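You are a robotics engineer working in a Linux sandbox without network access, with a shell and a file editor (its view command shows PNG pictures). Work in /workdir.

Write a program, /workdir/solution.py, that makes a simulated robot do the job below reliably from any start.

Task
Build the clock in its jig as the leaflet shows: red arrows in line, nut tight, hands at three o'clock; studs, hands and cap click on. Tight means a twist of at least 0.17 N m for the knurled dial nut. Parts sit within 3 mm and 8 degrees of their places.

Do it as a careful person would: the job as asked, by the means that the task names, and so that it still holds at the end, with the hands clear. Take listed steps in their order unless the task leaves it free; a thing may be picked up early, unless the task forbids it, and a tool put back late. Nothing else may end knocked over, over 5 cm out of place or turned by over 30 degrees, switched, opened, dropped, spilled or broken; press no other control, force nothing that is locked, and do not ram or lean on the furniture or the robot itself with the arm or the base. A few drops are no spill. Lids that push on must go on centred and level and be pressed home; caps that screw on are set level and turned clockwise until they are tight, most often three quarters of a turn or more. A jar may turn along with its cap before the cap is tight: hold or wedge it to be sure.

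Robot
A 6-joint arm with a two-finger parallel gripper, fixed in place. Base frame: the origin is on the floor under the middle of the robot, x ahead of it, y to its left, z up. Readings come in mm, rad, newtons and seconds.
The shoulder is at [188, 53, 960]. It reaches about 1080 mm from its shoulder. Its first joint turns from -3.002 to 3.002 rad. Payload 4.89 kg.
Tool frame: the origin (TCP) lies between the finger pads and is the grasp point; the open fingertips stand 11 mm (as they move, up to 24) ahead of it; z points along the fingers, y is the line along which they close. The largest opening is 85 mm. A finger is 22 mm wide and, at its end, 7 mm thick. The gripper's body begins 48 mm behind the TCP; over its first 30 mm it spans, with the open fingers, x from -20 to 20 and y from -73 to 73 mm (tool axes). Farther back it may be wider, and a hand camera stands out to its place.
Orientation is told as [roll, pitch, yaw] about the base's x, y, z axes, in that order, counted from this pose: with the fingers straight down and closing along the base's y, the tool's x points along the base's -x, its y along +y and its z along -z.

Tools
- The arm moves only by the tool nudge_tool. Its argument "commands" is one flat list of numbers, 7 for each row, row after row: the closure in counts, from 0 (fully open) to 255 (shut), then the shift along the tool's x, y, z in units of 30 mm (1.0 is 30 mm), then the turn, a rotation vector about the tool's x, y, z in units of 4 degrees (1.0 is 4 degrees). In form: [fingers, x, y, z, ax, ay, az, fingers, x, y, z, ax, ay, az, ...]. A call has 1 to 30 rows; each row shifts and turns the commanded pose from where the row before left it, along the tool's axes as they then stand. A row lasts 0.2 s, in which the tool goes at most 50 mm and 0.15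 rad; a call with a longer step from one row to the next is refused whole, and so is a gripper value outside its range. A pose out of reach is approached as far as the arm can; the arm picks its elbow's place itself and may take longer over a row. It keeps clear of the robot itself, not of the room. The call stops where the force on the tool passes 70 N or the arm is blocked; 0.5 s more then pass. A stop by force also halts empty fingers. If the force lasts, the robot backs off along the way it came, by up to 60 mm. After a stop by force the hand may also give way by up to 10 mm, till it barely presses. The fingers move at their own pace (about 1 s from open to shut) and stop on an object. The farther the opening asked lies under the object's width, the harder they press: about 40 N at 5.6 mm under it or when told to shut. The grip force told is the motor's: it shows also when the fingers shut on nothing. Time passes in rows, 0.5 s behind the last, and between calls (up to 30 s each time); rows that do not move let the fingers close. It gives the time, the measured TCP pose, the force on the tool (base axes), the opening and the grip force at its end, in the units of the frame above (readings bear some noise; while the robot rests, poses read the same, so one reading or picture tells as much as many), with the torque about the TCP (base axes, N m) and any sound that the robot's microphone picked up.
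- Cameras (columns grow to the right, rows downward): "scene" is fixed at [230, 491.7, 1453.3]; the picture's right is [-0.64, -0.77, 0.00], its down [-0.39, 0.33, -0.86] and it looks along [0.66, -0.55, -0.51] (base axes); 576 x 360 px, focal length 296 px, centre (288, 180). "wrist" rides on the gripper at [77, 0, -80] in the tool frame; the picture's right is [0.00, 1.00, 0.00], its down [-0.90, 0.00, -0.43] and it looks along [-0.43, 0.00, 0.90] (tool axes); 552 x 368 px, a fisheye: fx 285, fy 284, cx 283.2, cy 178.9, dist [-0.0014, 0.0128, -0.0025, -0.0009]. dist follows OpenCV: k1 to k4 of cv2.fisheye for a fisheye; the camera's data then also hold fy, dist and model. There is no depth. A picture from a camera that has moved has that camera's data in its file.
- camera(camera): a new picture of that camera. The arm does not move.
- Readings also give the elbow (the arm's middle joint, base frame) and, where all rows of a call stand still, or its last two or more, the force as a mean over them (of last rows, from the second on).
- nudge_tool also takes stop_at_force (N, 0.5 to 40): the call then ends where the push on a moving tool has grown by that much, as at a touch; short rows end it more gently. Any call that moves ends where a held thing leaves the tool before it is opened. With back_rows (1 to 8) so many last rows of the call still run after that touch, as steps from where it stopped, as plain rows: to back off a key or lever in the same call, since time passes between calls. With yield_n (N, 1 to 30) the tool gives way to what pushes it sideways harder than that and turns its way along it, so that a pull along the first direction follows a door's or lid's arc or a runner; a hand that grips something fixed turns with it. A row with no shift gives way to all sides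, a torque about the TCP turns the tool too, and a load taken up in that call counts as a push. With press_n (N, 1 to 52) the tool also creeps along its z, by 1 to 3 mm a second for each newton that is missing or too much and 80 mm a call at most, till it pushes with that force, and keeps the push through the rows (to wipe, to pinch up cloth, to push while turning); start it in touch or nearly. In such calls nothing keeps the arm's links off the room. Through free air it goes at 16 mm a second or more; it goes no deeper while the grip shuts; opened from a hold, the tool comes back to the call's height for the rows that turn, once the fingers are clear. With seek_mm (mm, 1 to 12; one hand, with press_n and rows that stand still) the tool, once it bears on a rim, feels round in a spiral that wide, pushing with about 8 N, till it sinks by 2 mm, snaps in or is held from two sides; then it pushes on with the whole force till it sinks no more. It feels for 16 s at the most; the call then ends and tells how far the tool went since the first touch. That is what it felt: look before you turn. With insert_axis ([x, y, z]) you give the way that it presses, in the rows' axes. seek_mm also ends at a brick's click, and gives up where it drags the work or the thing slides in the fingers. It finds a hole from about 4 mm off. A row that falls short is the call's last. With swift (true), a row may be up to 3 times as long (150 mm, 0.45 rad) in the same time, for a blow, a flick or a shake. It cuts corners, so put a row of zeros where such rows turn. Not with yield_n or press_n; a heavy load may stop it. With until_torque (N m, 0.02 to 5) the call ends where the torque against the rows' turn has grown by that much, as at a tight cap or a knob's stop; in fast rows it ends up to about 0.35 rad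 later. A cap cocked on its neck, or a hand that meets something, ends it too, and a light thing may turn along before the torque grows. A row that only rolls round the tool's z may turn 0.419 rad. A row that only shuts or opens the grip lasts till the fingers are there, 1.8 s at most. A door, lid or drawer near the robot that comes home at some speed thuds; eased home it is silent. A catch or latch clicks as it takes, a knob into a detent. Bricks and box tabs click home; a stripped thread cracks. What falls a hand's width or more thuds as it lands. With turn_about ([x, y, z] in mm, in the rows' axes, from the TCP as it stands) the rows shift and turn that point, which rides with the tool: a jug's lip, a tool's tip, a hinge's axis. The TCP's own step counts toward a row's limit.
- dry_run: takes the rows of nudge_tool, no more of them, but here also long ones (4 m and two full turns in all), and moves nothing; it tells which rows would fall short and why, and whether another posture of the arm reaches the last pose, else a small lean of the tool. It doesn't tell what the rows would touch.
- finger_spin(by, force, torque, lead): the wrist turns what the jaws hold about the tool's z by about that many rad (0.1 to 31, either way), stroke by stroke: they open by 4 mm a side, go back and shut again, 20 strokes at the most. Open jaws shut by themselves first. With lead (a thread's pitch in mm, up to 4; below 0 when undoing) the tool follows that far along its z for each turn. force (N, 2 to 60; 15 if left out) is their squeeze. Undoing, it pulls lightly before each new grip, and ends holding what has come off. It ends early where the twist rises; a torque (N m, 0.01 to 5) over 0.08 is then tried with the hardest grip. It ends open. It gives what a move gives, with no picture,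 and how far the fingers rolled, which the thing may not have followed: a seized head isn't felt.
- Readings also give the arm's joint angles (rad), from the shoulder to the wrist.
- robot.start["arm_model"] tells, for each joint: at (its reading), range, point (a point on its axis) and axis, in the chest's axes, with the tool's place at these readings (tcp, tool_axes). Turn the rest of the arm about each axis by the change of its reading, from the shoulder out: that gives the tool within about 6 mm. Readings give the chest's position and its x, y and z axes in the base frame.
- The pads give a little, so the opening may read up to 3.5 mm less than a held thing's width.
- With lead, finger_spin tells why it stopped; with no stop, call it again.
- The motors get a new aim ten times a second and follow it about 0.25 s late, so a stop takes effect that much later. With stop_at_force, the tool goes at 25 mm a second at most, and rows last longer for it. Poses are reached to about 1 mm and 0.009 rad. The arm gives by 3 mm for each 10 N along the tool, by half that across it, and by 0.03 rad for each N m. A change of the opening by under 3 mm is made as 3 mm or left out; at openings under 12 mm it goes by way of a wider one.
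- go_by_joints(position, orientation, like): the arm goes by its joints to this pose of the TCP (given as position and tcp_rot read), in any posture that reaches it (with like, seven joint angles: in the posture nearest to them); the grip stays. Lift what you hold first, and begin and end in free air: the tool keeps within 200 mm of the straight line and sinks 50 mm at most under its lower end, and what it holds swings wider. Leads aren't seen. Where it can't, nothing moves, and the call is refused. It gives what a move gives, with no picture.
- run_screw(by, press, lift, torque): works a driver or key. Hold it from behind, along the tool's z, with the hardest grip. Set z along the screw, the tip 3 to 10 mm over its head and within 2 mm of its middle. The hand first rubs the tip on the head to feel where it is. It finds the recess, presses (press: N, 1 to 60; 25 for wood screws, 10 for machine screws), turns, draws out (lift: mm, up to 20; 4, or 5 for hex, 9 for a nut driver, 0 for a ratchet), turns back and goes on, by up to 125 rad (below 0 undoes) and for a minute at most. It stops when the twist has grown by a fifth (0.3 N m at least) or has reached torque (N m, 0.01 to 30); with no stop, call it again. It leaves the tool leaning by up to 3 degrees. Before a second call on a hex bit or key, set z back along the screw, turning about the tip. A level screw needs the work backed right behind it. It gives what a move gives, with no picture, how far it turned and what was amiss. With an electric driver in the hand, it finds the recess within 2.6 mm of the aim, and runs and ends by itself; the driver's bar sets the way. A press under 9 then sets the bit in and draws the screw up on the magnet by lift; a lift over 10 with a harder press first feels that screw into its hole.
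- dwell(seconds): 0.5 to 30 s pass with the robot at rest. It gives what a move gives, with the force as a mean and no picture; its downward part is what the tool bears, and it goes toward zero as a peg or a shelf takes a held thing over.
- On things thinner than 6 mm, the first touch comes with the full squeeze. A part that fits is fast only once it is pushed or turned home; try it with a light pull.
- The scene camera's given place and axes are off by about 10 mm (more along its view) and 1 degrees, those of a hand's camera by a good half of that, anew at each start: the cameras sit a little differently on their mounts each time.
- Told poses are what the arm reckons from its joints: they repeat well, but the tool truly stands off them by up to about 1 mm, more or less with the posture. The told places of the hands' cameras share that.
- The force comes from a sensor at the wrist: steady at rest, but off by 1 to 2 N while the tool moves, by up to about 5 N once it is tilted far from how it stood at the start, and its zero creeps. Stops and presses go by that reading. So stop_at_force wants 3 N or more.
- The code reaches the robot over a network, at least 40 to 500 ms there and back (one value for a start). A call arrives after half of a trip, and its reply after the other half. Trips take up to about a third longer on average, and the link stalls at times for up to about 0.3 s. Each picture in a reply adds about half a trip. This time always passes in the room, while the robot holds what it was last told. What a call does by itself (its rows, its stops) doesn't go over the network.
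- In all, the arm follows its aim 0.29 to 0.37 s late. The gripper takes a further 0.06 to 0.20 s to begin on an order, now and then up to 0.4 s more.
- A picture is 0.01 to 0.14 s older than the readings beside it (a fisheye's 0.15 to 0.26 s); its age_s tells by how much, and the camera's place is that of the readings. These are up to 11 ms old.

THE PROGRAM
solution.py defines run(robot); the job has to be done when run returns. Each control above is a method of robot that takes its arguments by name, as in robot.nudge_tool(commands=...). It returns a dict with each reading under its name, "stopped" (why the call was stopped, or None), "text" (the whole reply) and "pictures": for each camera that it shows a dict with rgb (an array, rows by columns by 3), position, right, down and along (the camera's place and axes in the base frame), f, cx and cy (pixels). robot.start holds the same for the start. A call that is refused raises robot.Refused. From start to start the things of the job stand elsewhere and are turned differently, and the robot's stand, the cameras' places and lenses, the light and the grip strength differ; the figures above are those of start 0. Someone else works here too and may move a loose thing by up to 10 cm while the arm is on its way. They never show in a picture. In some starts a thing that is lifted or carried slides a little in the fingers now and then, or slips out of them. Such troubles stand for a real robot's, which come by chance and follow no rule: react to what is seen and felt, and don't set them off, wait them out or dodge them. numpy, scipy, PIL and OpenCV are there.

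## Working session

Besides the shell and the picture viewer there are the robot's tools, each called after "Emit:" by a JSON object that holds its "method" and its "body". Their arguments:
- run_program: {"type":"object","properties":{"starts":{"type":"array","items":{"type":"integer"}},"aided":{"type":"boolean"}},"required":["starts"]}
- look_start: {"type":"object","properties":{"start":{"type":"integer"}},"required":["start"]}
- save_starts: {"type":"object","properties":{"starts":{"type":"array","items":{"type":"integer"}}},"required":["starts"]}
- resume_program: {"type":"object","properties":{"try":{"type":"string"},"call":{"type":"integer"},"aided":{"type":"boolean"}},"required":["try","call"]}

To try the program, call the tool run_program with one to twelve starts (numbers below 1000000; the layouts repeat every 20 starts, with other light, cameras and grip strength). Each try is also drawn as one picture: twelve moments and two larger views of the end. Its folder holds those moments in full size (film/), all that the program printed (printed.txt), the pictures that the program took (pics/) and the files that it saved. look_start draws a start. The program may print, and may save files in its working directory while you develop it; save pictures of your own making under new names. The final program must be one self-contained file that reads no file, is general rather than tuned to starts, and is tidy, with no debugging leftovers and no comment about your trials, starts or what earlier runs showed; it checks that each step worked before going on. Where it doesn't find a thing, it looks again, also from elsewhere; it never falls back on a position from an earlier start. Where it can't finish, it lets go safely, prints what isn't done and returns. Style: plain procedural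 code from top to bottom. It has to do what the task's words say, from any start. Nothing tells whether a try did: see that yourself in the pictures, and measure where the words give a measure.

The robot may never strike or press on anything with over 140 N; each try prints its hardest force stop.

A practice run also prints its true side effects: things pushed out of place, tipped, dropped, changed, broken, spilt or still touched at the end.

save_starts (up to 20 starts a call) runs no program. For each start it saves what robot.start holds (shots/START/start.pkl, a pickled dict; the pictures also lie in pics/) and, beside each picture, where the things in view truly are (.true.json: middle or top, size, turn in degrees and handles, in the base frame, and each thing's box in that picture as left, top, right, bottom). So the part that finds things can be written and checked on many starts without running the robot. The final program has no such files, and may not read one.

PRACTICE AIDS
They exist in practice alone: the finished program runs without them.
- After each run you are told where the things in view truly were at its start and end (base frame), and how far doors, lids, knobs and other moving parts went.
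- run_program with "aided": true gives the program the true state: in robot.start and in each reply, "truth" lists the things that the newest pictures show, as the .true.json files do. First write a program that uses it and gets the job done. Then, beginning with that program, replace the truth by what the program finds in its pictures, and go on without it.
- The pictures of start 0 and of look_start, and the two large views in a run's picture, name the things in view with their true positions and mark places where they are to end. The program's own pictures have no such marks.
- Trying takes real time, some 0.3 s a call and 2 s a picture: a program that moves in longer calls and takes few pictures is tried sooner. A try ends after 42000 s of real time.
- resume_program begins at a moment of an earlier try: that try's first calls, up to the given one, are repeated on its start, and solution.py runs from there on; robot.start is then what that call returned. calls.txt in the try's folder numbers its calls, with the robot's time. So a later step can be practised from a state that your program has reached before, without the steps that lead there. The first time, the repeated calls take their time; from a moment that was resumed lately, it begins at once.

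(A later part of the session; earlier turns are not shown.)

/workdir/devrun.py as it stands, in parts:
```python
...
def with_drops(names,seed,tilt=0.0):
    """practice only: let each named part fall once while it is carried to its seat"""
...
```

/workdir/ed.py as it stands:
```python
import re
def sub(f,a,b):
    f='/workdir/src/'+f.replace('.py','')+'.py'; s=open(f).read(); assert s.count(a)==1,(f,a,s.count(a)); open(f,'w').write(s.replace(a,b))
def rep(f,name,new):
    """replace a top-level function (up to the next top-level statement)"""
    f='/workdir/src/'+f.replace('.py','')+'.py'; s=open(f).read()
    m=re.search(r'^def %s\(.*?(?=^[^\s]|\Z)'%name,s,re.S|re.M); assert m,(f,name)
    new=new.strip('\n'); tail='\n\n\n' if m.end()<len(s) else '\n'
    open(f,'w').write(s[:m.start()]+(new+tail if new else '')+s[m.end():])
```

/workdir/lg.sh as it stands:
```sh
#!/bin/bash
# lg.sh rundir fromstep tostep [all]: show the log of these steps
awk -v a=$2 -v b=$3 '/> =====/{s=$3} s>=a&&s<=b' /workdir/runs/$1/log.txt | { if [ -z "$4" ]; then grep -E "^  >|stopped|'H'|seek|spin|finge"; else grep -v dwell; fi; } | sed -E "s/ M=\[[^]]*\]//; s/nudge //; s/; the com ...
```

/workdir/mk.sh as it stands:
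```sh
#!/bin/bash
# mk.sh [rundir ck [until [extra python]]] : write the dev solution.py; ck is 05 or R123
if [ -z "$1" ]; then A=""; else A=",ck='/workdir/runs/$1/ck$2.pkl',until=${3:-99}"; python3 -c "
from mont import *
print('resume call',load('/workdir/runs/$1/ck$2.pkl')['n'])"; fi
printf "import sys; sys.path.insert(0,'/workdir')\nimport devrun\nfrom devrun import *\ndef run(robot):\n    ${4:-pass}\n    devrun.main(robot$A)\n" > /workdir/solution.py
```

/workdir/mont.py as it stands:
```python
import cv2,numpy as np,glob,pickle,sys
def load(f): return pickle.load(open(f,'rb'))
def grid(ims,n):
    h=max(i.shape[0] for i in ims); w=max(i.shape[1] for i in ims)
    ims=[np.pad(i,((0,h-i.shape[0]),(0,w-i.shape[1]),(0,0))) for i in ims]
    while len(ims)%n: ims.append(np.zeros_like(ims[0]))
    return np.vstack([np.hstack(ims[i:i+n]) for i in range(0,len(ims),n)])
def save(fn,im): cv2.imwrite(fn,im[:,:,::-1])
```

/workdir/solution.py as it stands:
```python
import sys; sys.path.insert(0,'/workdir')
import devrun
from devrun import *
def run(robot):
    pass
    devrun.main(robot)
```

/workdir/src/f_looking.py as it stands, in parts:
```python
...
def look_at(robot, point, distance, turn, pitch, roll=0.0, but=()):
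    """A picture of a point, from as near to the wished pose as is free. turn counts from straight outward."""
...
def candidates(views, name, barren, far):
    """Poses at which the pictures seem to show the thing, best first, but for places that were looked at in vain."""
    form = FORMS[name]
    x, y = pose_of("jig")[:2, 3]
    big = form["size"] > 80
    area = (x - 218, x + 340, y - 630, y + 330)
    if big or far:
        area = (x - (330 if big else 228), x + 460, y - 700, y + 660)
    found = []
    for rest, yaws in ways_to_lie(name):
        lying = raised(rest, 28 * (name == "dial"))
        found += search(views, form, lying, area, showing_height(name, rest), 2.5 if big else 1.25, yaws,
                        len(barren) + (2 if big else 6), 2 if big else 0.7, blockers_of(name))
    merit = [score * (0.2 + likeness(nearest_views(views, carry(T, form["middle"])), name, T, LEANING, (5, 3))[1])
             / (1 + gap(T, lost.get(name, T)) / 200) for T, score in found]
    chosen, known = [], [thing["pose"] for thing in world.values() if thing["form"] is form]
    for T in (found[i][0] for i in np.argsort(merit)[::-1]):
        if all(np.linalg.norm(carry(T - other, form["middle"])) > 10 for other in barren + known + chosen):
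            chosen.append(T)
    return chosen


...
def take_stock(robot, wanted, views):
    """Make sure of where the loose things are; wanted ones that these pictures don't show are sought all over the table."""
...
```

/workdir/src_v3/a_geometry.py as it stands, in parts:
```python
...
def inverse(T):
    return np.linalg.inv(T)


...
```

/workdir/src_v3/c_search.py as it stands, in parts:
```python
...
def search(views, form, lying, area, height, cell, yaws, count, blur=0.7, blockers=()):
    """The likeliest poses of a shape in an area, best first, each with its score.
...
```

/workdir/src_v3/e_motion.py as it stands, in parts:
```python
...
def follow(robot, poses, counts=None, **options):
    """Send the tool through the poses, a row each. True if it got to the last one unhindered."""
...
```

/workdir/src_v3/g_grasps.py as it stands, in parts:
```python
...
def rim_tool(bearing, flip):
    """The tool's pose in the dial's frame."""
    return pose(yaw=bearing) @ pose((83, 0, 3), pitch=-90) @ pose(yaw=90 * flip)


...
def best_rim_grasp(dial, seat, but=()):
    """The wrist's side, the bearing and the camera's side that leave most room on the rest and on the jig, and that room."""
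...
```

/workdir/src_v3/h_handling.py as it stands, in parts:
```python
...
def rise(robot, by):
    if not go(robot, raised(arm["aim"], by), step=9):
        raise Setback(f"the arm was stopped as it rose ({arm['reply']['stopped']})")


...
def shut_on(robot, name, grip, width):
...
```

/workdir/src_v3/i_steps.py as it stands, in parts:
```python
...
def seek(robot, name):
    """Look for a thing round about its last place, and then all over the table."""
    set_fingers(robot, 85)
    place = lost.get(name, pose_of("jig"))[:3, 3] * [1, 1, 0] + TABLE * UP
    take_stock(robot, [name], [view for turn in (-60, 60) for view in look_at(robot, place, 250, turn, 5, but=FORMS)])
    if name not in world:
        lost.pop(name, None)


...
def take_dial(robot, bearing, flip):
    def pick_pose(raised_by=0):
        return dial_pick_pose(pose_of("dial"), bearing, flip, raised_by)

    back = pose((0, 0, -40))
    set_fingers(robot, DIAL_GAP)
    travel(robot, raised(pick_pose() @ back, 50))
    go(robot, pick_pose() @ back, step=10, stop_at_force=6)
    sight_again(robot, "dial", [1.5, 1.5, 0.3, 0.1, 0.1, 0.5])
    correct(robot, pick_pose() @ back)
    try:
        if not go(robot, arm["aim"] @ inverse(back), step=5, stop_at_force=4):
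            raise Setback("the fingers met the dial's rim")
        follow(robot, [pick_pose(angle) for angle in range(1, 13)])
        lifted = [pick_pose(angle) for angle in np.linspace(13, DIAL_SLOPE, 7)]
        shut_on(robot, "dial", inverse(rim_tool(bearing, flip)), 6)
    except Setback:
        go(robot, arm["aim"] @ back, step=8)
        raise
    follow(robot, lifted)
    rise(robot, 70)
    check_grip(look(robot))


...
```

```bash
cd /workdir && ./lg.sh 031_start205 4 4 all | cut -c1-190 | sed -n 91,110p; for d in runs/031* runs/026* runs/025*; do echo $d $(awk '/> =====/{s=$3} s==4' $d/log.txt | grep -v dwell | grep -E "w=[0-9.]+/(3|4)[0-9]\." | head -4 | grep -oE "w=[0-9./]+") ; done
```

```text
#427 866.0 {'rows': 1} p=[492.2, 34.8, 792.8] F=[-1.5, 2.1, 0.8] w=24.3/0.1 
#428 868.7 {saf: 4, 'rows': 9} p=[489.5, 70.8, 775.9] F=[-1.5, 1.2, 1.1] w=24.3/0.1 
#429 872.0 {'rows': 12} p=[488.8, 74.4, 800.6] F=[-1.5, 1.3, 0.1] w=24.3/0.2 
#430 874.0 {'rows': 2} p=[488.9, 74.6, 802.2] F=[-1.61, 1.41, 3.61] w=9.7/39.1 
#431 876.2 {'rows': 7} p=[488.4, 83.7, 826.1] F=[-1.8, 1.6, -0.2] w=5.9/37.2 
#432 878.8 {'rows': 8} p=[488.1, 84.0, 896.7] F=[-1.6, 2.4, -0.4] w=5.9/37.2 
 > check_grip dial q=1 [-0.8 -3. 84.] [90. -35. 180.]
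#435 883.3 {'rows': 9} p=[564.1, -119.5, 844.5] F=[-0.16, 0.43, -0.46] w=5.9/37.6 
 > check_grip dial q=2 [-0.8 -3. 84.] [90. -35. 180.]
 > track jig q=0.70 [610.15 -50.12 749.17] [0. -0. 0.]
#438 886.6 {'rows': 2} p=[564.2, -119.4, 828.2] F=[0.2, 0.5, -0.3] w=5.9/37.7 
 > check_grip dial q=3 [-0.8 -3. 84.] [90. -35. 180.]
 > track jig q=0.66 [610.48 -50.21 749.23] [0. -0. 0.]
#441 889.7 {'rows': 1} p=[564.0, -119.5, 825.8] F=[0.5, 0.4, 0.7] w=5.9/37.7 
 > check_grip dial q=4 [-0.8 -3. 84.] [90. -35. 180.]
 > track jig q=0.67 [610.11 -50.19 749.16] [0. -0. 0.]
#444 892.8 {'rows': 1} p=[564.3, -119.5, 825.0] F=[-0.5, 0.5, 0.0] w=5.9/37.6 
 > check_grip dial q=5 [-0.8 -3. 84.] [90. -35. 180.]
 > track jig q=0.66 [610.27 -49.79 749.14] [0. -0. 0.]
 > hover err [0.05 0.2 0.7] 0.4 tool [82.5 0. -33.5]
runs/031_start200 w=9.1/32.2 w=6.1/30.4 w=6.1/30.8 w=6.1/31.2
runs/031_start201 w=9.4/42.4 w=6.1/40.4 w=6.1/40.7 w=6.1/41.0
runs/031_start202 w=9.6/40.7 w=6.0/40.1 w=6.0/40.7 w=6.0/40.2
runs/031_start204 w=9.6/33.6 w=5.9/33.2 w=5.9/32.9 w=5.9/32.9
runs/031_start205 w=10.0/38.8 w=10.0/39.0 w=9.7/39.1 w=5.9/37.2
runs/031_start208 w=9.6/39.0 w=6.0/39.0 w=6.0/38.3 w=6.0/38.1
runs/026_start121 w=24.8/40.9 w=24.8/40.9 w=24.8/41.2 w=24.8/40.6
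runs/026_start123
runs/026_start126 w=24.8/30.2 w=24.8/30.0 w=24.8/30.1
runs/026_start127 w=24.8/34.4 w=24.8/34.1 w=24.8/34.7 w=24.8/34.8
runs/025_start100 w=24.8/40.6 w=24.8/40.8 w=24.8/40.4 w=24.8/41.1
runs/025_start102 w=23.9/40.2 w=23.9/39.8 w=23.9/39.2 w=23.9/39.5
runs/025_start105 w=24.8/47.7 w=24.8/47.7 w=24.8/48.1 w=24.8/47.7
runs/025_start114 w=24.7/39.5 w=24.7/39.5 w=24.7/39.7 w=24.7/39.6
```

```bash
cd /workdir && python3 - <<'E'
from ed import *
sub('i_steps','''        shut_on(robot, "dial", inverse(rim_tool(bearing, flip)), 6)
''','''        shut_on(robot, "dial", inverse(rim_tool(bearing, flip)), 9)
''')
sub('i_steps','''    follow(robot, lifted)
    rise(robot, 70)
''','''    follow(robot, lifted)
    arm["width"] = 6.0
    rise(robot, 70)
''')
sub('i_steps','''    take_stock(robot, [name], [view for turn in (-60, 60) for view in look_at(robot, place, 250, turn, 5, but=FORMS)])
''','''    low = [*FORMS, "jig", "dial rest"]
    take_stock(robot, [name], [view for turn in (-60, 60) for view in look_at(robot, place, 250, turn, 5, but=low)])
''')
sub('f_looking','''    merit = [score * (0.2''','''    found = [(T, score) for T, score in found if score > 0.01]
    merit = [score * (0.2''')
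E
cat > marg.py <<'E'
import re,glob,sys,collections
D=collections.defaultdict(list)
for f in sorted(sum((glob.glob(f'runs/{p}*/log.txt') for p in sys.argv[1:]),[])):
    s=f.split('start')[1].split('/')[0]; step=None; prev=''
    L=open(f).read().split('\n')
    for i,l in enumerate(L):
        m=re.match(r'  > ===== (\d+) (\w+) (.*) \d+',l)
        if m: step=re.sub(' [ABC]$','',m[3])+('/T' if m[1]=='6' else '')
        m=re.match(r'  > (sight_again|recognise|seen_in_place) (.*?) q=([\d.]+)',l)
        if m: D[m[1],re.sub(' [ABC]$','',m[2])].append((float(m[3]),s))
        m=re.match(r'  > track (.*?) q=([\d.]+)',l)
        if m: D['track '+m[1],step].append((float(m[2]),s))
        m=re.match(r'  > best_grasp (.*?) room ([-\d.]+)',l)
        if m: D['room',re.sub(' [ABC]$','',m[1])].append((float(m[2]),s))
        m=re.match(r'  > best_rim_grasp.*float64\(([-\d.]+)',l)
        if m: D['room','dial'].append((round(float(m[1]),1),s))
        m=re.match(r'  > descend left ([-\d.]+)',l)
        if m: D['-left',step].append((-float(m[1]),s))
        if 'seek_mm' in l: D['seek',step].append((1,s))
        if 'snap' in l:
            m=re.search(r"press_n': (\d+)",l); D['-snapforce',step].append((-int(m[1]) if m else 0,s))
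for k in sorted(D):
    v=sorted(D[k]); print(k[0],k[1],len(v),' '.join(f'{a:g}@{b}' for a,b in v[:4]),'| med',v[len(v)//2][0])
E
python3 marg.py 031
```

```text
-left brass stud 60 -6.8@208 -6.6@208 -6.4@204 -6.3@200 | med -1.9
-left cap 12 -3.5@201 -3.3@200 -2@205 -2@208 | med -1.3
-left dial 6 -0.7@202 -0.3@208 0.9@204 1.1@200 | med 1.1
-left hanger 12 -13.4@208 -13@201 -2.5@202 -1.9@204 | med -0.8
-left hour hand 12 -7.2@208 -6.8@201 -1.5@202 -1.5@205 | med -0.9
-left minute hand 12 -2.9@202 -2.8@205 -2.6@200 -2.2@201 | med -1.0
-left movement 23 -5.4@205 -2.8@202 -2.5@201 -2.3@208 | med -0.7
-left nut 12 -2.4@200 -1.7@201 -1.7@202 -1.6@208 | med -0.9
-left nut/T 6 -0.9@208 0.3@200 0.3@204 0.5@201 | med 0.5
-left white stud 24 -7.1@208 -7.1@208 -7.1@208 -6.9@208 | med -2.9
-snapforce brass stud 18 -30@200 -30@201 -30@201 -30@202 | med -30
-snapforce cap 6 -30@200 -30@202 -30@204 -30@208 | med -30
-snapforce hour hand 6 -15@200 -15@201 -15@202 -15@205 | med -15
-snapforce minute hand 6 -15@200 -15@201 -15@202 -15@204 | med -15
-snapforce white stud 6 -30@201 -30@202 -30@204 -30@205 | med -30
recognise board 6 0.76@208 0.77@200 0.77@204 0.78@202 | med 0.78
recognise brass stud 27 0.03@208 0.03@208 0.18@208 0.3@208 | med 0.59
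recognise cap 6 0.77@200 0.77@204 0.79@202 0.79@208 | med 0.79
recognise dial 12 0@205 0@205 0@205 0@205 | med 0.8
recognise hanger 7 0.6@200 0.6@202 0.6@205 0.62@204 | med 0.62
recognise hour hand 6 0.55@201 0.59@208 0.6@200 0.64@202 | med 0.64
recognise minute hand 6 0.69@200 0.69@201 0.71@204 0.72@208 | med 0.72
recognise movement 7 0.74@201 0.74@202 0.74@208 0.75@204 | med 0.75
recognise nut 6 0.7@205 0.77@201 0.77@204 0.79@202 | med 0.79
recognise white stud 10 0@201 0.26@201 0.56@200 0.58@208 | med 0.61
room brass stud 26 -1000@200 -1000@202 -1000@208 1@201 | med 1.6
room cap 6 4@200 4@201 4@202 4@204 | med 4.0
room dial 8 4.6@204 5.1@205 5.1@208 5.3@200 | med 5.3
room hanger 7 3@205 4@200 4@201 4@201 | med 4.0
room hour hand 6 4@200 4@201 4@202 4@204 | med 4.0
room minute hand 6 4@200 4@201 4@202 4@204 | med 4.0
room movement 7 4@200 4@201 4@202 4@202 | med 4.0
room nut 6 4@200 4@201 4@202 4@204 | med 4.0
room white stud 8 1.8@201 1.8@202 1.8@208 4@200 | med 4.0
seek hanger 2 1@201 1@208 | med 1
seek hour hand 2 1@201 1@208 | med 1
seek movement 1 1@205 | med 1
sight_again brass stud 23 0.47@208 0.56@200 0.58@200 0.61@200 | med 0.65
sight_again cap 6 0.74@200 0.76@202 0.78@208 0.79@201 | med 0.79
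sight_again dial 8 0.72@205 0.73@205 0.73@205 0.78@202 | med 0.79
sight_again hanger 7 0.61@201 0.64@204 0.67@208 0.7@200 | med 0.7
sight_again hour hand 6 0.64@205 0.67@201 0.67@204 0.68@200 | med 0.68
sight_again minute hand 6 0.68@201 0.68@204 0.7@208 0.71@202 | med 0.71
sight_again movement 7 0.72@200 0.75@201 0.76@205 0.76@208 | med 0.76
sight_again nut 6 0.77@201 0.8@202 0.8@204 0.81@205 | med 0.81
sight_again white stud 8 0.5@208 0.56@200 0.58@204 0.64@200 | med 0.65
track jig dial 29 0.63@200 0.63@200 0.63@200 0.64@204 | med 0.67
track jig hanger 29 0.66@201 0.7@205 0.71@200 0.71@202 | med 0.78
track jig movement 27 0.77@201 0.78@201 0.78@201 0.8@200 | med 0.82
track movement brass stud 101 0.58@200 0.59@200 0.59@200 0.59@200 | med 0.71
track movement cap 30 0.7@200 0.73@200 0.73@208 0.74@200 | med 0.75
track movement clock 6 0.72@200 0.75@208 0.76@202 0.76@204 | med 0.76
track movement dial 8 0.59@205 0.6@202 0.61@200 0.61@201 | med 0.63
track movement hanger 6 0.67@204 0.67@208 0.71@201 0.72@205 | med 0.72
track movement hour hand 29 0.65@200 0.65@200 0.66@200 0.7@200 | med 0.74
track movement minute hand 28 0.68@200 0.71@201 0.71@208 0.72@200 | med 0.74
track movement nut 29 0.75@204 0.77@202 0.78@205 0.79@201 | med 0.87
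track movement nut/T 12 0.71@200 0.71@201 0.72@202 0.74@204 | med 0.82
track movement white stud 35 0.68@200 0.69@200 0.7@200 0.71@200 | med 0.76
```

```bash
cd /workdir && ./lg.sh 031_start208 2 2 | cut -c1-170 | tail -22; ./lg.sh 031_start208 7 7 all | cut -c1-150 | grep -v "track\|sits_right" | tail -62
```

```text
 > ===== 2 seat_part hanger 404
 > sits_right hanger False [609.26 -419.74 744.54] [0.6 -22.8 65.5]
 > best_grasp hanger room 4.0 cost 0.4 exact True tool [-0.5 0.8 -114.3]
 > sight_again hanger q=0.67 moved [0.01 -0.38 -0.04] 0.2 -> [609.28 -420.12 744.5] [0.6 -23. 65.6]
 > descend left 0.4
 > check_grip hanger q=1 [3. 0.35 21.43] [179.9 20.8 0.2]
 > check_grip hanger q=2 [3.07 0.34 21.47] [179.7 21.2 0.2]
 > track jig q=0.76 [709.2 -49.93 748.05] [0.1 -0. 0.]
 > check_grip hanger q=3 [3.09 0.32 21.46] [179.7 21.4 0.2]
 > track jig q=0.76 [709.31 -50.08 748.1] [0. -0. 0.]
 > check_grip hanger q=4 [3.11 0.3 21.44] [179.6 21.5 0.2]
 > track jig q=0.77 [709.03 -49.94 748.05] [0. -0. 0.]
 > hover err [0.59 0.59 0.34] 0.2 tool [-0.5 -21.5 -179.6]
#311 686.5 {saf: 5, 'rows': 30} p=[716.4, -49.9, 805.0] F=[-1.7, 0.6, 1.1] w=24.0/39.6 ["stopped in row 29: FORCE"]
#312 688.4 {saf: 5, 'rows': 14} p=[716.4, -49.9, 805.0] F=[-0.8, 0.6, 1.0] w=24.0/38.3 ["stopped in row 5: FORCE"]
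 > descend left 13.4
#313 692.1 {'press_n': 8, 'seek_mm': 2, 'rows': 2} p=[714.9, -49.8, 792.2] F=[-2.44, 0.59, 5.34] w=24.0/39.6 ['the tool went since the first touch: [-1.3, 0.2, -12.7]', '
 > track jig q=0.72 [709.5 -49.68 748.07] [0. -0. -0.]
 > track movement q=0.67 [709.65 -49.65 746.97] [-0.1 0.2 -0.1]
 > look_at_seat hanger [709.66 -49.39 766.69] [0.5 -0.2 -0.2]
 > sits_right hanger True [709.66 -49.39 766.69] [0.5 -0.2 -0.2]
#456 1182.1 {'rows': 2} p=[664.6, -324.9, 767.2] F=[0.26, 0.55, 0.37] w=13.9/38.6 
#457 1184.2 {'rows': 5} p=[664.4, -324.5, 812.4] F=[0.1, 0.8, -0.7] w=13.9/38.3 
 > check_grip white stud q=1 [-10.7 0.15 22.34] [-180. -79. -0.]
#460 1193.4 {'rows': 29} p=[782.6, -69.4, 817.3] F=[0.53, -0.58, -0.78] w=13.9/38.2 
 > check_grip white stud q=2 [-10.57 0.29 22.34] [-180. -79. -0.]
#463 1197.3 {'rows': 2} p=[782.6, -69.7, 801.0] F=[0.7, -0.5, -1.2] w=13.9/39.2 
 > check_grip white stud q=3 [-10.56 0.34 22.33] [-180. -79. -0.]
#466 1200.9 {'rows': 1} p=[782.6, -69.7, 798.5] F=[0.7, -0.1, -1.2] w=13.9/38.5 
 > check_grip white stud q=4 [-10.53 0.4 22.33] [-180. -79. -0.]
#469 1204.7 {'rows': 1} p=[782.7, -68.9, 797.5] F=[0.8, -0.7, -1.4] w=13.9/38.6 
 > check_grip white stud q=5 [-10.5 0.43 22.33] [-180. -79. -0.]
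 > hover err [-0.13 0.19 -0.38] 0.4 tool [0. 79. -80.]
#472 1209.8 {saf: 5, 'rows': 11} p=[782.9, -69.8, 792.3] F=[0.8, -0.7, -1.6] w=13.9/38.9 ["stopped in row 9: FORCE"]
#473 1211.5 {saf: 5, 'rows': 5} p=[782.9, -69.8, 792.4] F=[0.9, -1.3, -1.5] w=13.9/39.6 ["stopped in row 4: FORCE"]
 > descend left 4.8
#474 1212.8 {'rows': 1} p=[782.9, -68.2, 796.1] F=[0.5, -0.2, -1.9] w=13.9/38.8 
#475 1214.2 {'rows': 1} p=[782.5, -67.6, 796.0] F=[0.6, -0.6, -1.5] w=13.9/39.2 
#476 1216.0 {saf: 5, 'rows': 9} p=[782.4, -67.6, 794.7] F=[0.3, -0.1, -0.5] w=13.9/39.1 ["stopped in row 5: FORCE"]
#477 1217.8 {saf: 5, 'rows': 8} p=[782.4, -67.7, 794.7] F=[0.3, -0.2, -0.4] w=13.9/38.8 ["stopped in row 4: FORCE"]
 > descend left 7.1
#478 1219.0 {'rows': 1} p=[782.2, -67.6, 797.7] F=[0.4, -0.4, -1.5] w=13.9/38.7 
#479 1220.3 {'rows': 1} p=[781.3, -69.3, 797.9] F=[0.5, -0.3, -1.5] w=13.9/38.8 
#480 1222.6 {saf: 5, 'rows': 11} p=[781.5, -69.5, 794.5] F=[0.8, -0.3, 0.2] w=13.9/39.0 ["stopped in row 7: FORCE"]
#481 1224.4 {saf: 5, 'rows': 7} p=[781.7, -69.9, 794.1] F=[1.0, -0.4, -1.1] w=13.9/38.5 ["stopped in row 4: FORCE"]
 > descend left 6.5
#482 1225.6 {'rows': 1} p=[781.5, -69.9, 797.7] F=[0.3, -0.3, -1.6] w=13.9/38.8 
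#483 1226.9 {'rows': 1} p=[783.5, -67.4, 797.5] F=[0.4, -0.6, -1.5] w=13.9/39.0 
#484 1229.0 {saf: 5, 'rows': 10} p=[783.8, -67.8, 794.7] F=[0.6, -0.2, 0.3] w=13.9/38.6 ["stopped in row 6: FORCE"]
#485 1230.7 {saf: 5, 'rows': 8} p=[783.7, -67.8, 794.7] F=[0.7, -0.5, 0.1] w=13.9/39.3 ["stopped in row 4: FORCE"]
 > descend left 7.1
#486 1232.0 {'rows': 1} p=[783.7, -67.9, 797.9] F=[0.4, -0.6, -1.4] w=13.9/38.8 
#487 1233.3 {'rows': 1} p=[781.7, -68.5, 797.7] F=[0.8, -0.6, -1.5] w=13.9/39.1 
#488 1235.5 {saf: 5, 'rows': 11} p=[781.3, -68.6, 794.7] F=[0.8, 0.3, -0.8] w=13.9/38.8 ["stopped in row 7: FORCE"]
#489 1237.3 {saf: 5, 'rows': 8} p=[781.3, -68.7, 794.7] F=[0.5, 0.2, -0.6] w=13.9/39.5 ["stopped in row 4: FORCE"]
 > descend left 7.1
#490 1238.5 {'rows': 1} p=[781.4, -68.6, 797.7] F=[0.6, -0.2, -1.6] w=13.9/39.4 
#491 1239.9 {'rows': 1} p=[783.0, -67.1, 797.8] F=[0.4, -0.5, -1.5] w=13.9/38.9 
#492 1242.1 {saf: 5, 'rows': 11} p=[782.8, -66.4, 794.5] F=[0.6, -0.7, -0.4] w=13.9/38.8 ["stopped in row 7: FORCE"]
#493 1243.8 {saf: 5, 'rows': 7} p=[782.8, -66.5, 794.5] F=[0.5, -0.1, -0.8] w=13.9/38.4 ["stopped in row 4: FORCE"]
 > descend left 6.9
#494 1245.0 {'rows': 1} p=[782.7, -66.7, 797.9] F=[0.5, -0.3, -1.8] w=13.9/39.0 
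#495 1246.3 {'rows': 1} p=[782.6, -70.9, 797.4] F=[0.2, -0.4, -1.2] w=13.9/38.9 
#496 1249.5 {saf: 5, 'rows': 10} p=[782.6, -70.8, 790.5] F=[0.2, -0.3, -0.1] w=13.9/39.5 ["stopped in row 10: FORCE"]
#497 1251.3 {saf: 5, 'rows': 3} p=[782.6, -70.8, 790.5] F=[0.4, -0.2, 0.2] w=13.9/38.5 ["stopped in row 3: FORCE"]
 > descend left 2.9
#498 1253.0 {'rows': 2} p=[782.6, -70.9, 790.5] F=[0.21, -0.48, -1.13] w=20.4/0.1 
#499 1255.1 {'rows': 5} p=[782.7, -70.9, 835.1] F=[0.2, -0.1, -1.9] w=20.4/0.1 
#500 1257.6 {'rows': 2} p=[782.7, -70.9, 835.0] F=[0.24, -0.35, -1.82] w=84.5/0.1 
#501 1261.8 {'rows': 15} p=[789.5, -67.6, 833.9] F=[-0.56, 0.47, 0.26] w=84.5/0.1 
#504 1268.9 {'rows': 20} p=[791.8, -31.8, 833.3] F=[-0.09, 0.45, -0.34] w=84.5/0.1 
 > look_at_seat white stud [779.06 -50.54 775.03] [-1.6 0.3 -0.]
#507 1273.9 {'rows': 2} p=[791.7, -31.8, 833.2] F=[-0.09, 0.41, -0.41] w=0.0/28.3 
#508 1277.3 {'rows': 11} p=[779.6, -51.4, 834.1] F=[-0.23, 0.98, -0.18] w=0.0/28.4 
#511 1280.9 {'rows': 2} p=[779.4, -49.8, 822.0] F=[-0.2, 0.7, 0.1] w=0.0/27.5 
#512 1283.8 {saf: 5, 'rows': 9} p=[779.6, -50.1, 811.4] F=[-0.1, 0.7, 0.8] w=0.0/28.5 ["stopped in row 9: FORCE"]
#513 1285.6 {saf: 5, 'rows': 7} p=[779.7, -50.2, 811.4] F=[-0.2, 0.7, 1.2] w=0.0/28.6 ["stopped in row 5: FORCE"]
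 > descend left 6.2
#514 1288.0 {'press_n': 15, 'rows': 6} p=[780.2, -50.0, 810.8] F=[-2.79, 0.91, 13.23] w=0.0/28.8 
#515 1290.3 {'press_n': 3, 'rows': 6} p=[779.9, -49.9, 811.3] F=[-1.31, 0.56, 5.28] w=0.0/28.9 
#516 1292.6 {'press_n': 30, 'rows': 6, 'H': 'snap'} p=[779.9, -50.1, 809.9] F=[-5.34, 1.2, 23.22] w=0.0/28.8 ['heard: snap']
#517 1295.0 {'press_n': 3, 'rows': 6} p=[779.5, -50.0, 810.4] F=[-1.78, 0.73, 7.88] w=0.0/28.7 
#518 1296.9 {'rows': 4} p=[779.5, -49.8, 839.0] F=[-0.2, 0.8, 0.1] w=0.0/28.2 
```

```bash
cd /workdir && cat >> devrun.py <<'E'
def random_drops(robot,count,tilt=0.15):
    seed=int(np.asarray(robot.start['pictures']['wrist']['rgb']).sum()); rng=np.random.default_rng(seed)
    names=[str(n) for n in rng.choice(['movement','hanger','nut','white stud',*BRASS_STUDS,'hour hand','minute hand','cap'],count,replace=False)]
    print('drops:',names); with_drops(names,seed,tilt)
E
./mk.sh "" "" "" "devrun.random_drops(robot,4)"; cat solution.py; grep -n "_ins=lib.insert" devrun.py
```

```text
import sys; sys.path.insert(0,'/workdir')
import devrun
from devrun import *
def run(robot):
    devrun.random_drops(robot,4)
    devrun.main(robot)
65:    rng=np.random.default_rng(seed); todo=set(names); _ins=lib.insert
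```

Emit:
{"method": "run_program", "body": {"starts": [209,210,211,212,213,214,215,216], "aided": true}}

```text
start 209: the program ran to its end; ended at 1988 s after 978 calls; force stops 0; side effects: none; picture: runs/032_start209/film.png
truly, at the start (base frame, mm): clock movement middle [604.0, -450.0, 768.0], turned 92.0 degrees; clock hanger middle [601.0, -220.0, 745.0], turned -131.0 degrees; poured dial middle [650.0, 39.0, 771.0], turned -55.0 degrees; knurled dial nut middle [693.0, -330.0, 744.0], turned 173.0 degrees; twelve stud middle [636.0, -528.0, 747.0], turned 68.0 degrees; hour stud middle [643.0, -367.0, 747.0], turned 38.0 degrees; hour stud middle [584.0, -318.0, 747.0], turned -42.0 degrees; short hour hand middle [817.0, -425.0, 759.0], turned -82.0 degrees; long minute hand middle [836.0, -499.0, 759.0], turned -82.0 degrees; centre cap middle [705.0, -470.0, 746.0], turned 170.0 degrees
truly, at the end (base frame, mm): poured dial middle [761.0, -200.0, 771.0], turned -90.0 degrees; knurled dial nut middle [761.0, -200.0, 778.0], turned -176.0 degrees; twelve stud middle [831.0, -200.0, 777.0], turned 68.0 degrees; hour stud middle [761.0, -270.0, 777.0], turned -110.0 degrees; hour stud middle [691.0, -200.0, 777.0], turned -145.0 degrees; hour stud middle [761.0, -130.0, 777.0], turned 165.0 degrees; short hour hand middle [761.0, -219.0, 789.0], turned -90.0 degrees; long minute hand middle [787.0, -200.0, 796.0], turned -90.0 degrees; centre cap middle [761.0, -200.0, 805.0], turned 171.0 degrees; clock leaflet middle [1051.0, -152.0, 873.0], turned -93.0 degrees; clock parts board middle [808.0, -433.0, 753.0], turned -82.0 degrees; dial rest middle [650.0, 39.0, 754.0], turned -80.0 degrees
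drops: ['minute hand', 'brass stud B', 'nut', 'brass stud C']
nut: dropped for practice
nut: the arm was stopped on its way (stopped in row 4: the held thing left the tool; the commanded pose is now the measured one)
brass stud B: dropped for practice
brass stud C: dropped for practice
minute hand: dropped for practice
calls 978 wall 1405

start 210: the program ran to its end; ended at 2902 s after 1266 calls; force stops 0; side effects: clock works is still touched; picture: runs/032_start210/film.png
truly, at the start (base frame, mm): clock movement middle [474.0, -530.0, 768.0], turned -70.0 degrees; clock hanger middle [639.0, -280.0, 745.0], turned -37.0 degrees; poured dial middle [481.0, 37.0, 771.0], turned -34.0 degrees; knurled dial nut middle [429.0, -182.0, 744.0], turned 78.0 degrees; twelve stud middle [424.0, -325.0, 747.0], turned -114.0 degrees; hour stud middle [648.0, -558.0, 747.0], turned 123.0 degrees; hour stud middle [709.0, -396.0, 747.0], turned -50.0 degrees; hour stud middle [414.0, -379.0, 747.0], turned 147.0 degrees; short hour hand middle [610.0, -418.0, 759.0], turned -87.0 degrees; long minute hand middle [622.0, -494.0, 759.0], turned -87.0 degrees; centre cap middle [506.0, -356.0, 745.0], turned -109.0 degrees; dial rest middle [481.0, 37.0, 754.0], turned -59.0 degrees; clock leaflet middle [848.0, -54.0, 873.0], turned -100.0 degrees
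truly, at the end (base frame, mm): clock movement middle [575.0, -172.0, 786.0], turned -69.0 degrees; poured dial middle [575.0, -172.0, 780.0], turned -69.0 degrees; knurled dial nut middle [575.0, -172.0, 787.0], turned 98.0 degrees; hour stud middle [600.0, -237.0, 786.0], turned -101.0 degrees; hour stud middle [509.0, -196.0, 787.0], turned -69.0 degrees; hour stud middle [550.0, -106.0, 787.0], turned 114.0 degrees; short hour hand middle [582.0, -190.0, 798.0], turned -69.0 degrees; long minute hand middle [599.0, -152.0, 786.0], turned 89.0 degrees; centre cap middle [506.0, -356.0, 745.0], turned -109.0 degrees; dial rest middle [481.0, 38.0, 754.0], turned -59.0 degrees; clock parts board middle [599.0, -425.0, 753.0], turned -87.0 degrees; clock leaflet middle [848.0, -54.0, 873.0], turned -100.0 degrees
drops: ['brass stud C', 'minute hand', 'hour hand', 'nut']
nut: dropped for practice
brass stud C: dropped for practice
hour hand: dropped for practice
hour hand: the fingers closed to 0.0 mm on the hour hand
minute hand: dropped for practice
minute hand: the fingers met something over the minute hand
minute hand: the fingers met something over the minute hand
minute hand: the minute hand is no longer where it was
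minute hand: the fingers met something over the minute hand
minute hand: the fingers met something over the minute hand
minute hand: the fingers met something over the minute hand
minute hand: the fingers met something over the minute hand
Traceback (most recent call last):
  File "/workdir/devrun.py", line 58, in main
    dump(robot,i); robot.tag=f'_{i:02d}'; say('=====',i,step.__name__,name,round(time.time()-t0)); lib.attempt(robot,step,name)
                                                                                                   ~~~~~~~~~~~^^^^^^^^^^^^^^^^^
  File "/workdir/src/i_steps.py", line 315, in attempt
    raise Setback(f"the {name} keeps failing")
lib.Setback: the minute hand keeps failing

calls 1266 wall 2076

start 211: the program ran to its end; ended at 2624 s after 1014 calls; force stops 0; side effects: clock stud3 is still touched; picture: runs/032_start211/film.png
truly, at the start (base frame, mm): clock movement middle [556.0, -327.0, 768.0], turned 96.0 degrees; clock hanger middle [512.0, -478.0, 745.0], turned 59.0 degrees; poured dial middle [732.0, 32.0, 771.0], turned -102.0 degrees; knurled dial nut middle [620.0, -443.0, 744.0], turned 161.0 degrees; twelve stud middle [667.0, -645.0, 747.0], turned 154.0 degrees; hour stud middle [480.0, -367.0, 747.0], turned -92.0 degrees; hour stud middle [766.0, -181.0, 755.0], turned 45.0 degrees; hour stud middle [822.0, -356.0, 747.0], turned -59.0 degrees; short hour hand middle [740.0, -439.0, 759.0], turned -89.0 degrees; long minute hand middle [751.0, -515.0, 759.0], turned -89.0 degrees; centre cap middle [557.0, -95.0, 746.0], turned -85.0 degrees
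truly, at the end (base frame, mm): clock movement middle [660.0, -199.0, 776.0], turned -90.0 degrees; poured dial middle [660.0, -200.0, 771.0], turned -92.0 degrees; knurled dial nut middle [660.0, -199.0, 778.0], turned 165.0 degrees; twelve stud middle [729.0, -202.0, 777.0], turned 50.0 degrees; hour stud middle [658.0, -270.0, 777.0], turned -146.0 degrees; hour stud middle [587.0, -240.0, 802.0], turned -126.0 degrees; short hour hand middle [740.0, -439.0, 759.0], turned -89.0 degrees; long minute hand middle [751.0, -515.0, 759.0], turned -89.0 degrees; centre cap middle [557.0, -95.0, 746.0], turned -85.0 degrees; clock parts board middle [730.0, -446.0, 753.0], turned -89.0 degrees; dial rest middle [732.0, 32.0, 754.0], turned -127.0 degrees; clock leaflet middle [956.0, -293.0, 873.0], turned -93.0 degrees
drops: ['nut', 'brass stud A', 'brass stud B', 'movement']
movement: the movement has slipped out
movement: dropped for practice
movement: the arm was stopped as it rose (stopped in row 5: the held thing left the tool; the commanded pose is now the measured one)
nut: dropped for practice
brass stud A: dropped for practice
brass stud B: dropped for practice
brass stud B: the arm was stopped on its way (None)
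brass stud B: the arm was stopped on its way (None)
brass stud B: the arm was stopped on its way (None)
brass stud B: the arm was stopped on its way (None)
brass stud B: the arm was stopped on its way (None)
brass stud B: the arm was stopped on its way (None)
brass stud B: the arm was stopped on its way (None)
Traceback (most recent call last):
  File "/workdir/devrun.py", line 58, in main
    dump(robot,i); robot.tag=f'_{i:02d}'; say('=====',i,step.__name__,name,round(time.time()-t0)); lib.attempt(robot,step,name)
                                                                                                   ~~~~~~~~~~~^^^^^^^^^^^^^^^^^
  File "/workdir/src/i_steps.py", line 315, in attempt
    raise Setback(f"the {name} keeps failing")
lib.Setback: the brass stud B keeps failing

calls 1014 wall 1671

start 212: the program ran to its end; ended at 2587 s after 1260 calls; force stops 0; side effects: none; picture: runs/032_start212/film.png
truly, at the start (base frame, mm): clock movement middle [663.0, -535.0, 768.0], turned -92.0 degrees; clock hanger middle [585.0, -325.0, 745.0], turned 115.0 degrees; poured dial middle [654.0, 18.0, 771.0], turned -37.0 degrees; knurled dial nut middle [529.0, -394.0, 744.0], turned -27.0 degrees; hour stud middle [862.0, -231.0, 747.0], turned -121.0 degrees; hour stud middle [608.0, -453.0, 747.0], turned 131.0 degrees; hour stud middle [849.0, -281.0, 747.0], turned 170.0 degrees; short hour hand middle [839.0, -410.0, 759.0], turned -83.0 degrees; long minute hand middle [857.0, -484.0, 759.0], turned -83.0 degrees; centre cap middle [726.0, -381.0, 745.0], turned 147.0 degrees
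truly, at the end (base frame, mm): poured dial middle [710.0, -200.0, 771.0], turned -90.0 degrees; knurled dial nut middle [711.0, -200.0, 778.0], turned -6.0 degrees; twelve stud middle [780.0, -201.0, 777.0], turned -105.0 degrees; hour stud middle [710.0, -270.0, 777.0], turned -145.0 degrees; hour stud middle [640.0, -200.0, 777.0], turned -170.0 degrees; hour stud middle [711.0, -130.0, 777.0], turned 75.0 degrees; short hour hand middle [710.0, -219.0, 789.0], turned -91.0 degrees; long minute hand middle [737.0, -200.0, 796.0], turned -90.0 degrees; centre cap middle [711.0, -200.0, 805.0], turned 147.0 degrees; dial rest middle [654.0, 18.0, 754.0], turned -62.0 degrees; clock parts board middle [830.0, -417.0, 753.0], turned -83.0 degrees; clock leaflet middle [1029.0, -176.0, 873.0], turned -93.0 degrees
drops: ['brass stud C', 'minute hand', 'nut', 'movement']
movement: the arm was stopped on its way (stopped in row 8: the held thing left the tool; the commanded pose is now the measured one)
movement: dropped for practice
hanger: the arm was stopped on its way (stopped in row 16: the held thing left the tool; the commanded pose is now the measured one)
nut: dropped for practice
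brass stud C: dropped for practice
minute hand: dropped for practice
calls 1260 wall 1858

start 213: the program ran to its end; ended at 1477 s after 859 calls; force stops 0; side effects: none; picture: runs/032_start213/film.png
truly, at the start (base frame, mm): clock movement middle [640.0, -326.0, 768.0], turned 26.0 degrees; clock hanger middle [936.0, -609.0, 745.0], turned 84.0 degrees; poured dial middle [776.0, 47.0, 771.0], turned -89.0 degrees; knurled dial nut middle [562.0, -454.0, 744.0], turned -12.0 degrees; hour stud middle [764.0, -153.0, 755.0], turned -142.0 degrees; hour stud middle [601.0, -206.0, 747.0], turned 15.0 degrees; hour stud middle [706.0, -637.0, 747.0], turned -168.0 degrees; short hour hand middle [731.0, -491.0, 759.0], turned -76.0 degrees; long minute hand middle [758.0, -562.0, 759.0], turned -76.0 degrees; centre cap middle [549.0, -562.0, 746.0], turned -67.0 degrees; clock parts board middle [723.0, -499.0, 753.0], turned -76.0 degrees
truly, at the end (base frame, mm): clock movement middle [710.0, -199.0, 776.0], turned -90.0 degrees; poured dial middle [776.0, 47.0, 771.0], turned -89.0 degrees; dial rest middle [776.0, 47.0, 754.0], turned -114.0 degrees; clock leaflet middle [1002.0, -292.0, 873.0], turned -86.0 degrees
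drops: ['hour hand', 'brass stud A', 'cap', 'nut']
movement: the arm was stopped on its way (stopped in row 8: the held thing left the tool; the commanded pose is now the measured one)
Traceback (most recent call last):
  File "/workdir/devrun.py", line 58, in main
    dump(robot,i); robot.tag=f'_{i:02d}'; say('=====',i,step.__name__,name,round(time.time()-t0)); lib.attempt(robot,step,name)
                                                                                                   ~~~~~~~~~~~^^^^^^^^^^^^^^^^^
  File "/workdir/src/i_steps.py", line 310, in attempt
    return step(robot, name)
  File "/workdir/src/i_steps.py", line 193, in seat_part
    find(robot, name)
    ~~~~^^^^^^^^^^^^^
  File "/workdir/src/i_steps.py", line 64, in find
    raise DeadEnd(f"the {name} is not to be seen")
lib.DeadEnd: the hanger is not to be seen

calls 859 wall 959

start 214: the program ran to its end; ended at 2585 s after 1276 calls; force stops 0; side effects: none; picture: runs/032_start214/film.png
truly, at the start (base frame, mm): clock movement middle [453.0, -355.0, 768.0], turned 49.0 degrees; clock hanger middle [730.0, -90.0, 753.0], turned -20.0 degrees; poured dial middle [499.0, 113.0, 771.0], turned -97.0 degrees; knurled dial nut middle [526.0, -209.0, 744.0], turned 63.0 degrees; twelve stud middle [603.0, -50.0, 755.0], turned 118.0 degrees; hour stud middle [667.0, -152.0, 755.0], turned 172.0 degrees; hour stud middle [658.0, -528.0, 747.0], turned -32.0 degrees; hour stud middle [439.0, -488.0, 747.0], turned -32.0 degrees; short hour hand middle [609.0, -363.0, 759.0], turned -90.0 degrees; long minute hand middle [618.0, -439.0, 759.0], turned -90.0 degrees; centre cap middle [716.0, -290.0, 745.0], turned 76.0 degrees; dial rest middle [499.0, 113.0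, 754.0], turned -122.0 degrees
truly, at the end (base frame, mm): clock movement middle [610.0, -100.0, 776.0], turned -90.0 degrees; poured dial middle [610.0, -99.0, 771.0], turned -89.0 degrees; knurled dial nut middle [610.0, -99.0, 778.0], turned 116.0 degrees; twelve stud middle [680.0, -98.0, 777.0], turned 174.0 degrees; hour stud middle [608.0, -29.0, 777.0], turned 7.0 degrees; hour stud middle [611.0, -169.0, 777.0], turned -131.0 degrees; hour stud middle [540.0, -101.0, 777.0], turned -124.0 degrees; short hour hand middle [610.0, -118.0, 789.0], turned -88.0 degrees; long minute hand middle [636.0, -99.0, 796.0], turned -88.0 degrees; centre cap middle [628.0, -110.0, 779.0], turned 162.0 degrees; clock parts board middle [599.0, -370.0, 753.0], turned -90.0 degrees; clock leaflet middle [896.0, -164.0, 873.0], turned -97.0 degrees; dial rest middle [499.0, 113.0, 754.0], turned -122.0 degrees
drops: ['brass stud C', 'cap', 'white stud', 'movement']
movement: dropped for practice
white stud: dropped for practice
brass stud C: dropped for practice
cap: dropped for practice
cap: there is no room to take the cap
cap: there is no room to take the cap
cap: there is no room to take the cap
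cap: there is no room to take the cap
cap: there is no room to take the cap
cap: there is no room to take the cap
cap: there is no room to take the cap
Traceback (most recent call last):
  File "/workdir/devrun.py", line 58, in main
    dump(robot,i); robot.tag=f'_{i:02d}'; say('=====',i,step.__name__,name,round(time.time()-t0)); lib.attempt(robot,step,name)
                                                                                                   ~~~~~~~~~~~^^^^^^^^^^^^^^^^^
  File "/workdir/src/i_steps.py", line 315, in attempt
    raise Setback(f"the {name} keeps failing")
lib.Setback: the cap keeps failing

calls 1276 wall 1864

start 215: the program ran to its end; ended at 874 s after 414 calls; force stops 0; side effects: none; picture: runs/032_start215/film.png
truly, at the start (base frame, mm): clock movement middle [554.0, -307.0, 768.0], turned 83.0 degrees; clock hanger middle [575.0, -510.0, 745.0], turned -123.0 degrees; poured dial middle [661.0, -22.0, 771.0], turned -38.0 degrees; knurled dial nut middle [554.0, -437.0, 744.0], turned 84.0 degrees; twelve stud middle [604.0, -584.0, 747.0], turned 147.0 degrees; hour stud middle [841.0, -143.0, 747.0], turned 138.0 degrees; hour stud middle [848.0, -632.0, 747.0], turned 151.0 degrees; hour stud middle [581.0, -650.0, 747.0], turned -102.0 degrees; short hour hand middle [792.0, -479.0, 759.0], turned -72.0 degrees; long minute hand middle [823.0, -549.0, 759.0], turned -72.0 degrees; centre cap middle [595.0, -381.0, 746.0], turned -74.0 degrees
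truly, at the end (base frame, mm): clock movement middle [505.0, -262.0, 757.0], turned 152.0 degrees; clock hanger middle [575.0, -510.0, 745.0], turned -123.0 degrees; poured dial middle [661.0, -22.0, 771.0], turned -38.0 degrees; knurled dial nut middle [554.0, -437.0, 744.0], turned 84.0 degrees; twelve stud middle [604.0, -584.0, 747.0], turned 147.0 degrees; hour stud middle [841.0, -143.0, 747.0], turned 138.0 degrees; hour stud middle [848.0, -632.0, 747.0], turned 151.0 degrees; hour stud middle [581.0, -650.0, 747.0], turned -102.0 degrees; short hour hand middle [792.0, -479.0, 759.0], turned -72.0 degrees; long minute hand middle [823.0, -549.0, 759.0], turned -72.0 degrees; centre cap middle [595.0, -381.0, 746.0], turned -74.0 degrees; clock parts board middle [784.0, -488.0, 753.0], turned -72.0 degrees; clock leaflet middle [1036.0, -205.0, 873.0], turned -93.0 degrees
drops: ['hanger', 'brass stud C', 'white stud', 'nut']
movement: the arm was stopped on its way (stopped in row 11: the held thing left the tool; the commanded pose is now the measured one)
Traceback (most recent call last):
  File "/workdir/devrun.py", line 58, in main
    dump(robot,i); robot.tag=f'_{i:02d}'; say('=====',i,step.__name__,name,round(time.time()-t0)); lib.attempt(robot,step,name)
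                                                                                                   ~~~~~~~~~~~^^^^^^^^^^^^^^^^^
  File "/workdir/src/i_steps.py", line 310, in attempt
    return step(robot, name)
  File "/workdir/src/i_steps.py", line 193, in seat_part
    find(robot, name)
    ~~~~^^^^^^^^^^^^^
  File "/workdir/src/i_steps.py", line 64, in find
    raise DeadEnd(f"the {name} is not to be seen")
lib.DeadEnd: the movement is not to be seen

calls 414 wall 707

start 216: the program ran to its end; ended at 1922 s after 903 calls; force stops 0; side effects: none; picture: runs/032_start216/film.png
truly, at the start (base frame, mm): clock movement middle [567.0, -262.0, 768.0], turned 147.0 degrees; clock hanger middle [527.0, -86.0, 751.0], turned -98.0 degrees; poured dial middle [704.0, 139.0, 771.0], turned -50.0 degrees; knurled dial nut middle [600.0, -377.0, 744.0], turned -159.0 degrees; twelve stud middle [469.0, -408.0, 747.0], turned 49.0 degrees; hour stud middle [656.0, -16.0, 755.0], turned -52.0 degrees; hour stud middle [664.0, -509.0, 747.0], turned 95.0 degrees; hour stud middle [614.0, -42.0, 755.0], turned 23.0 degrees; short hour hand middle [758.0, -344.0, 759.0], turned -98.0 degrees; long minute hand middle [756.0, -421.0, 759.0], turned -98.0 degrees; centre cap middle [471.0, -331.0, 746.0], turned 162.0 degrees; clock parts board middle [747.0, -349.0, 753.0], turned -98.0 degrees
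truly, at the end (base frame, mm): poured dial middle [610.0, -49.0, 771.0], turned -92.0 degrees; knurled dial nut middle [610.0, -50.0, 778.0], turned -156.0 degrees; twelve stud middle [680.0, -52.0, 777.0], turned -51.0 degrees; hour stud middle [607.0, -119.0, 777.0], turned -66.0 degrees; hour stud middle [613.0, 21.0, 777.0], turned 124.0 degrees; hour stud middle [540.0, -47.0, 777.0], turned 72.0 degrees; short hour hand middle [609.0, -69.0, 789.0], turned -93.0 degrees; long minute hand middle [637.0, -51.0, 796.0], turned -92.0 degrees; centre cap middle [610.0, -50.0, 805.0], turned -168.0 degrees; dial rest middle [704.0, 139.0, 754.0], turned -75.0 degrees; clock leaflet middle [948.0, 72.0, 873.0], turned -90.0 degrees; clock parts board middle [747.0, -349.0, 753.0], turned -98.0 degrees
drops: ['brass stud C', 'cap', 'movement', 'brass stud B']
movement: dropped for practice
brass stud B: the brass stud B is no longer where it was
brass stud B: dropped for practice
brass stud C: dropped for practice
cap: dropped for practice
calls 903 wall 1379
```

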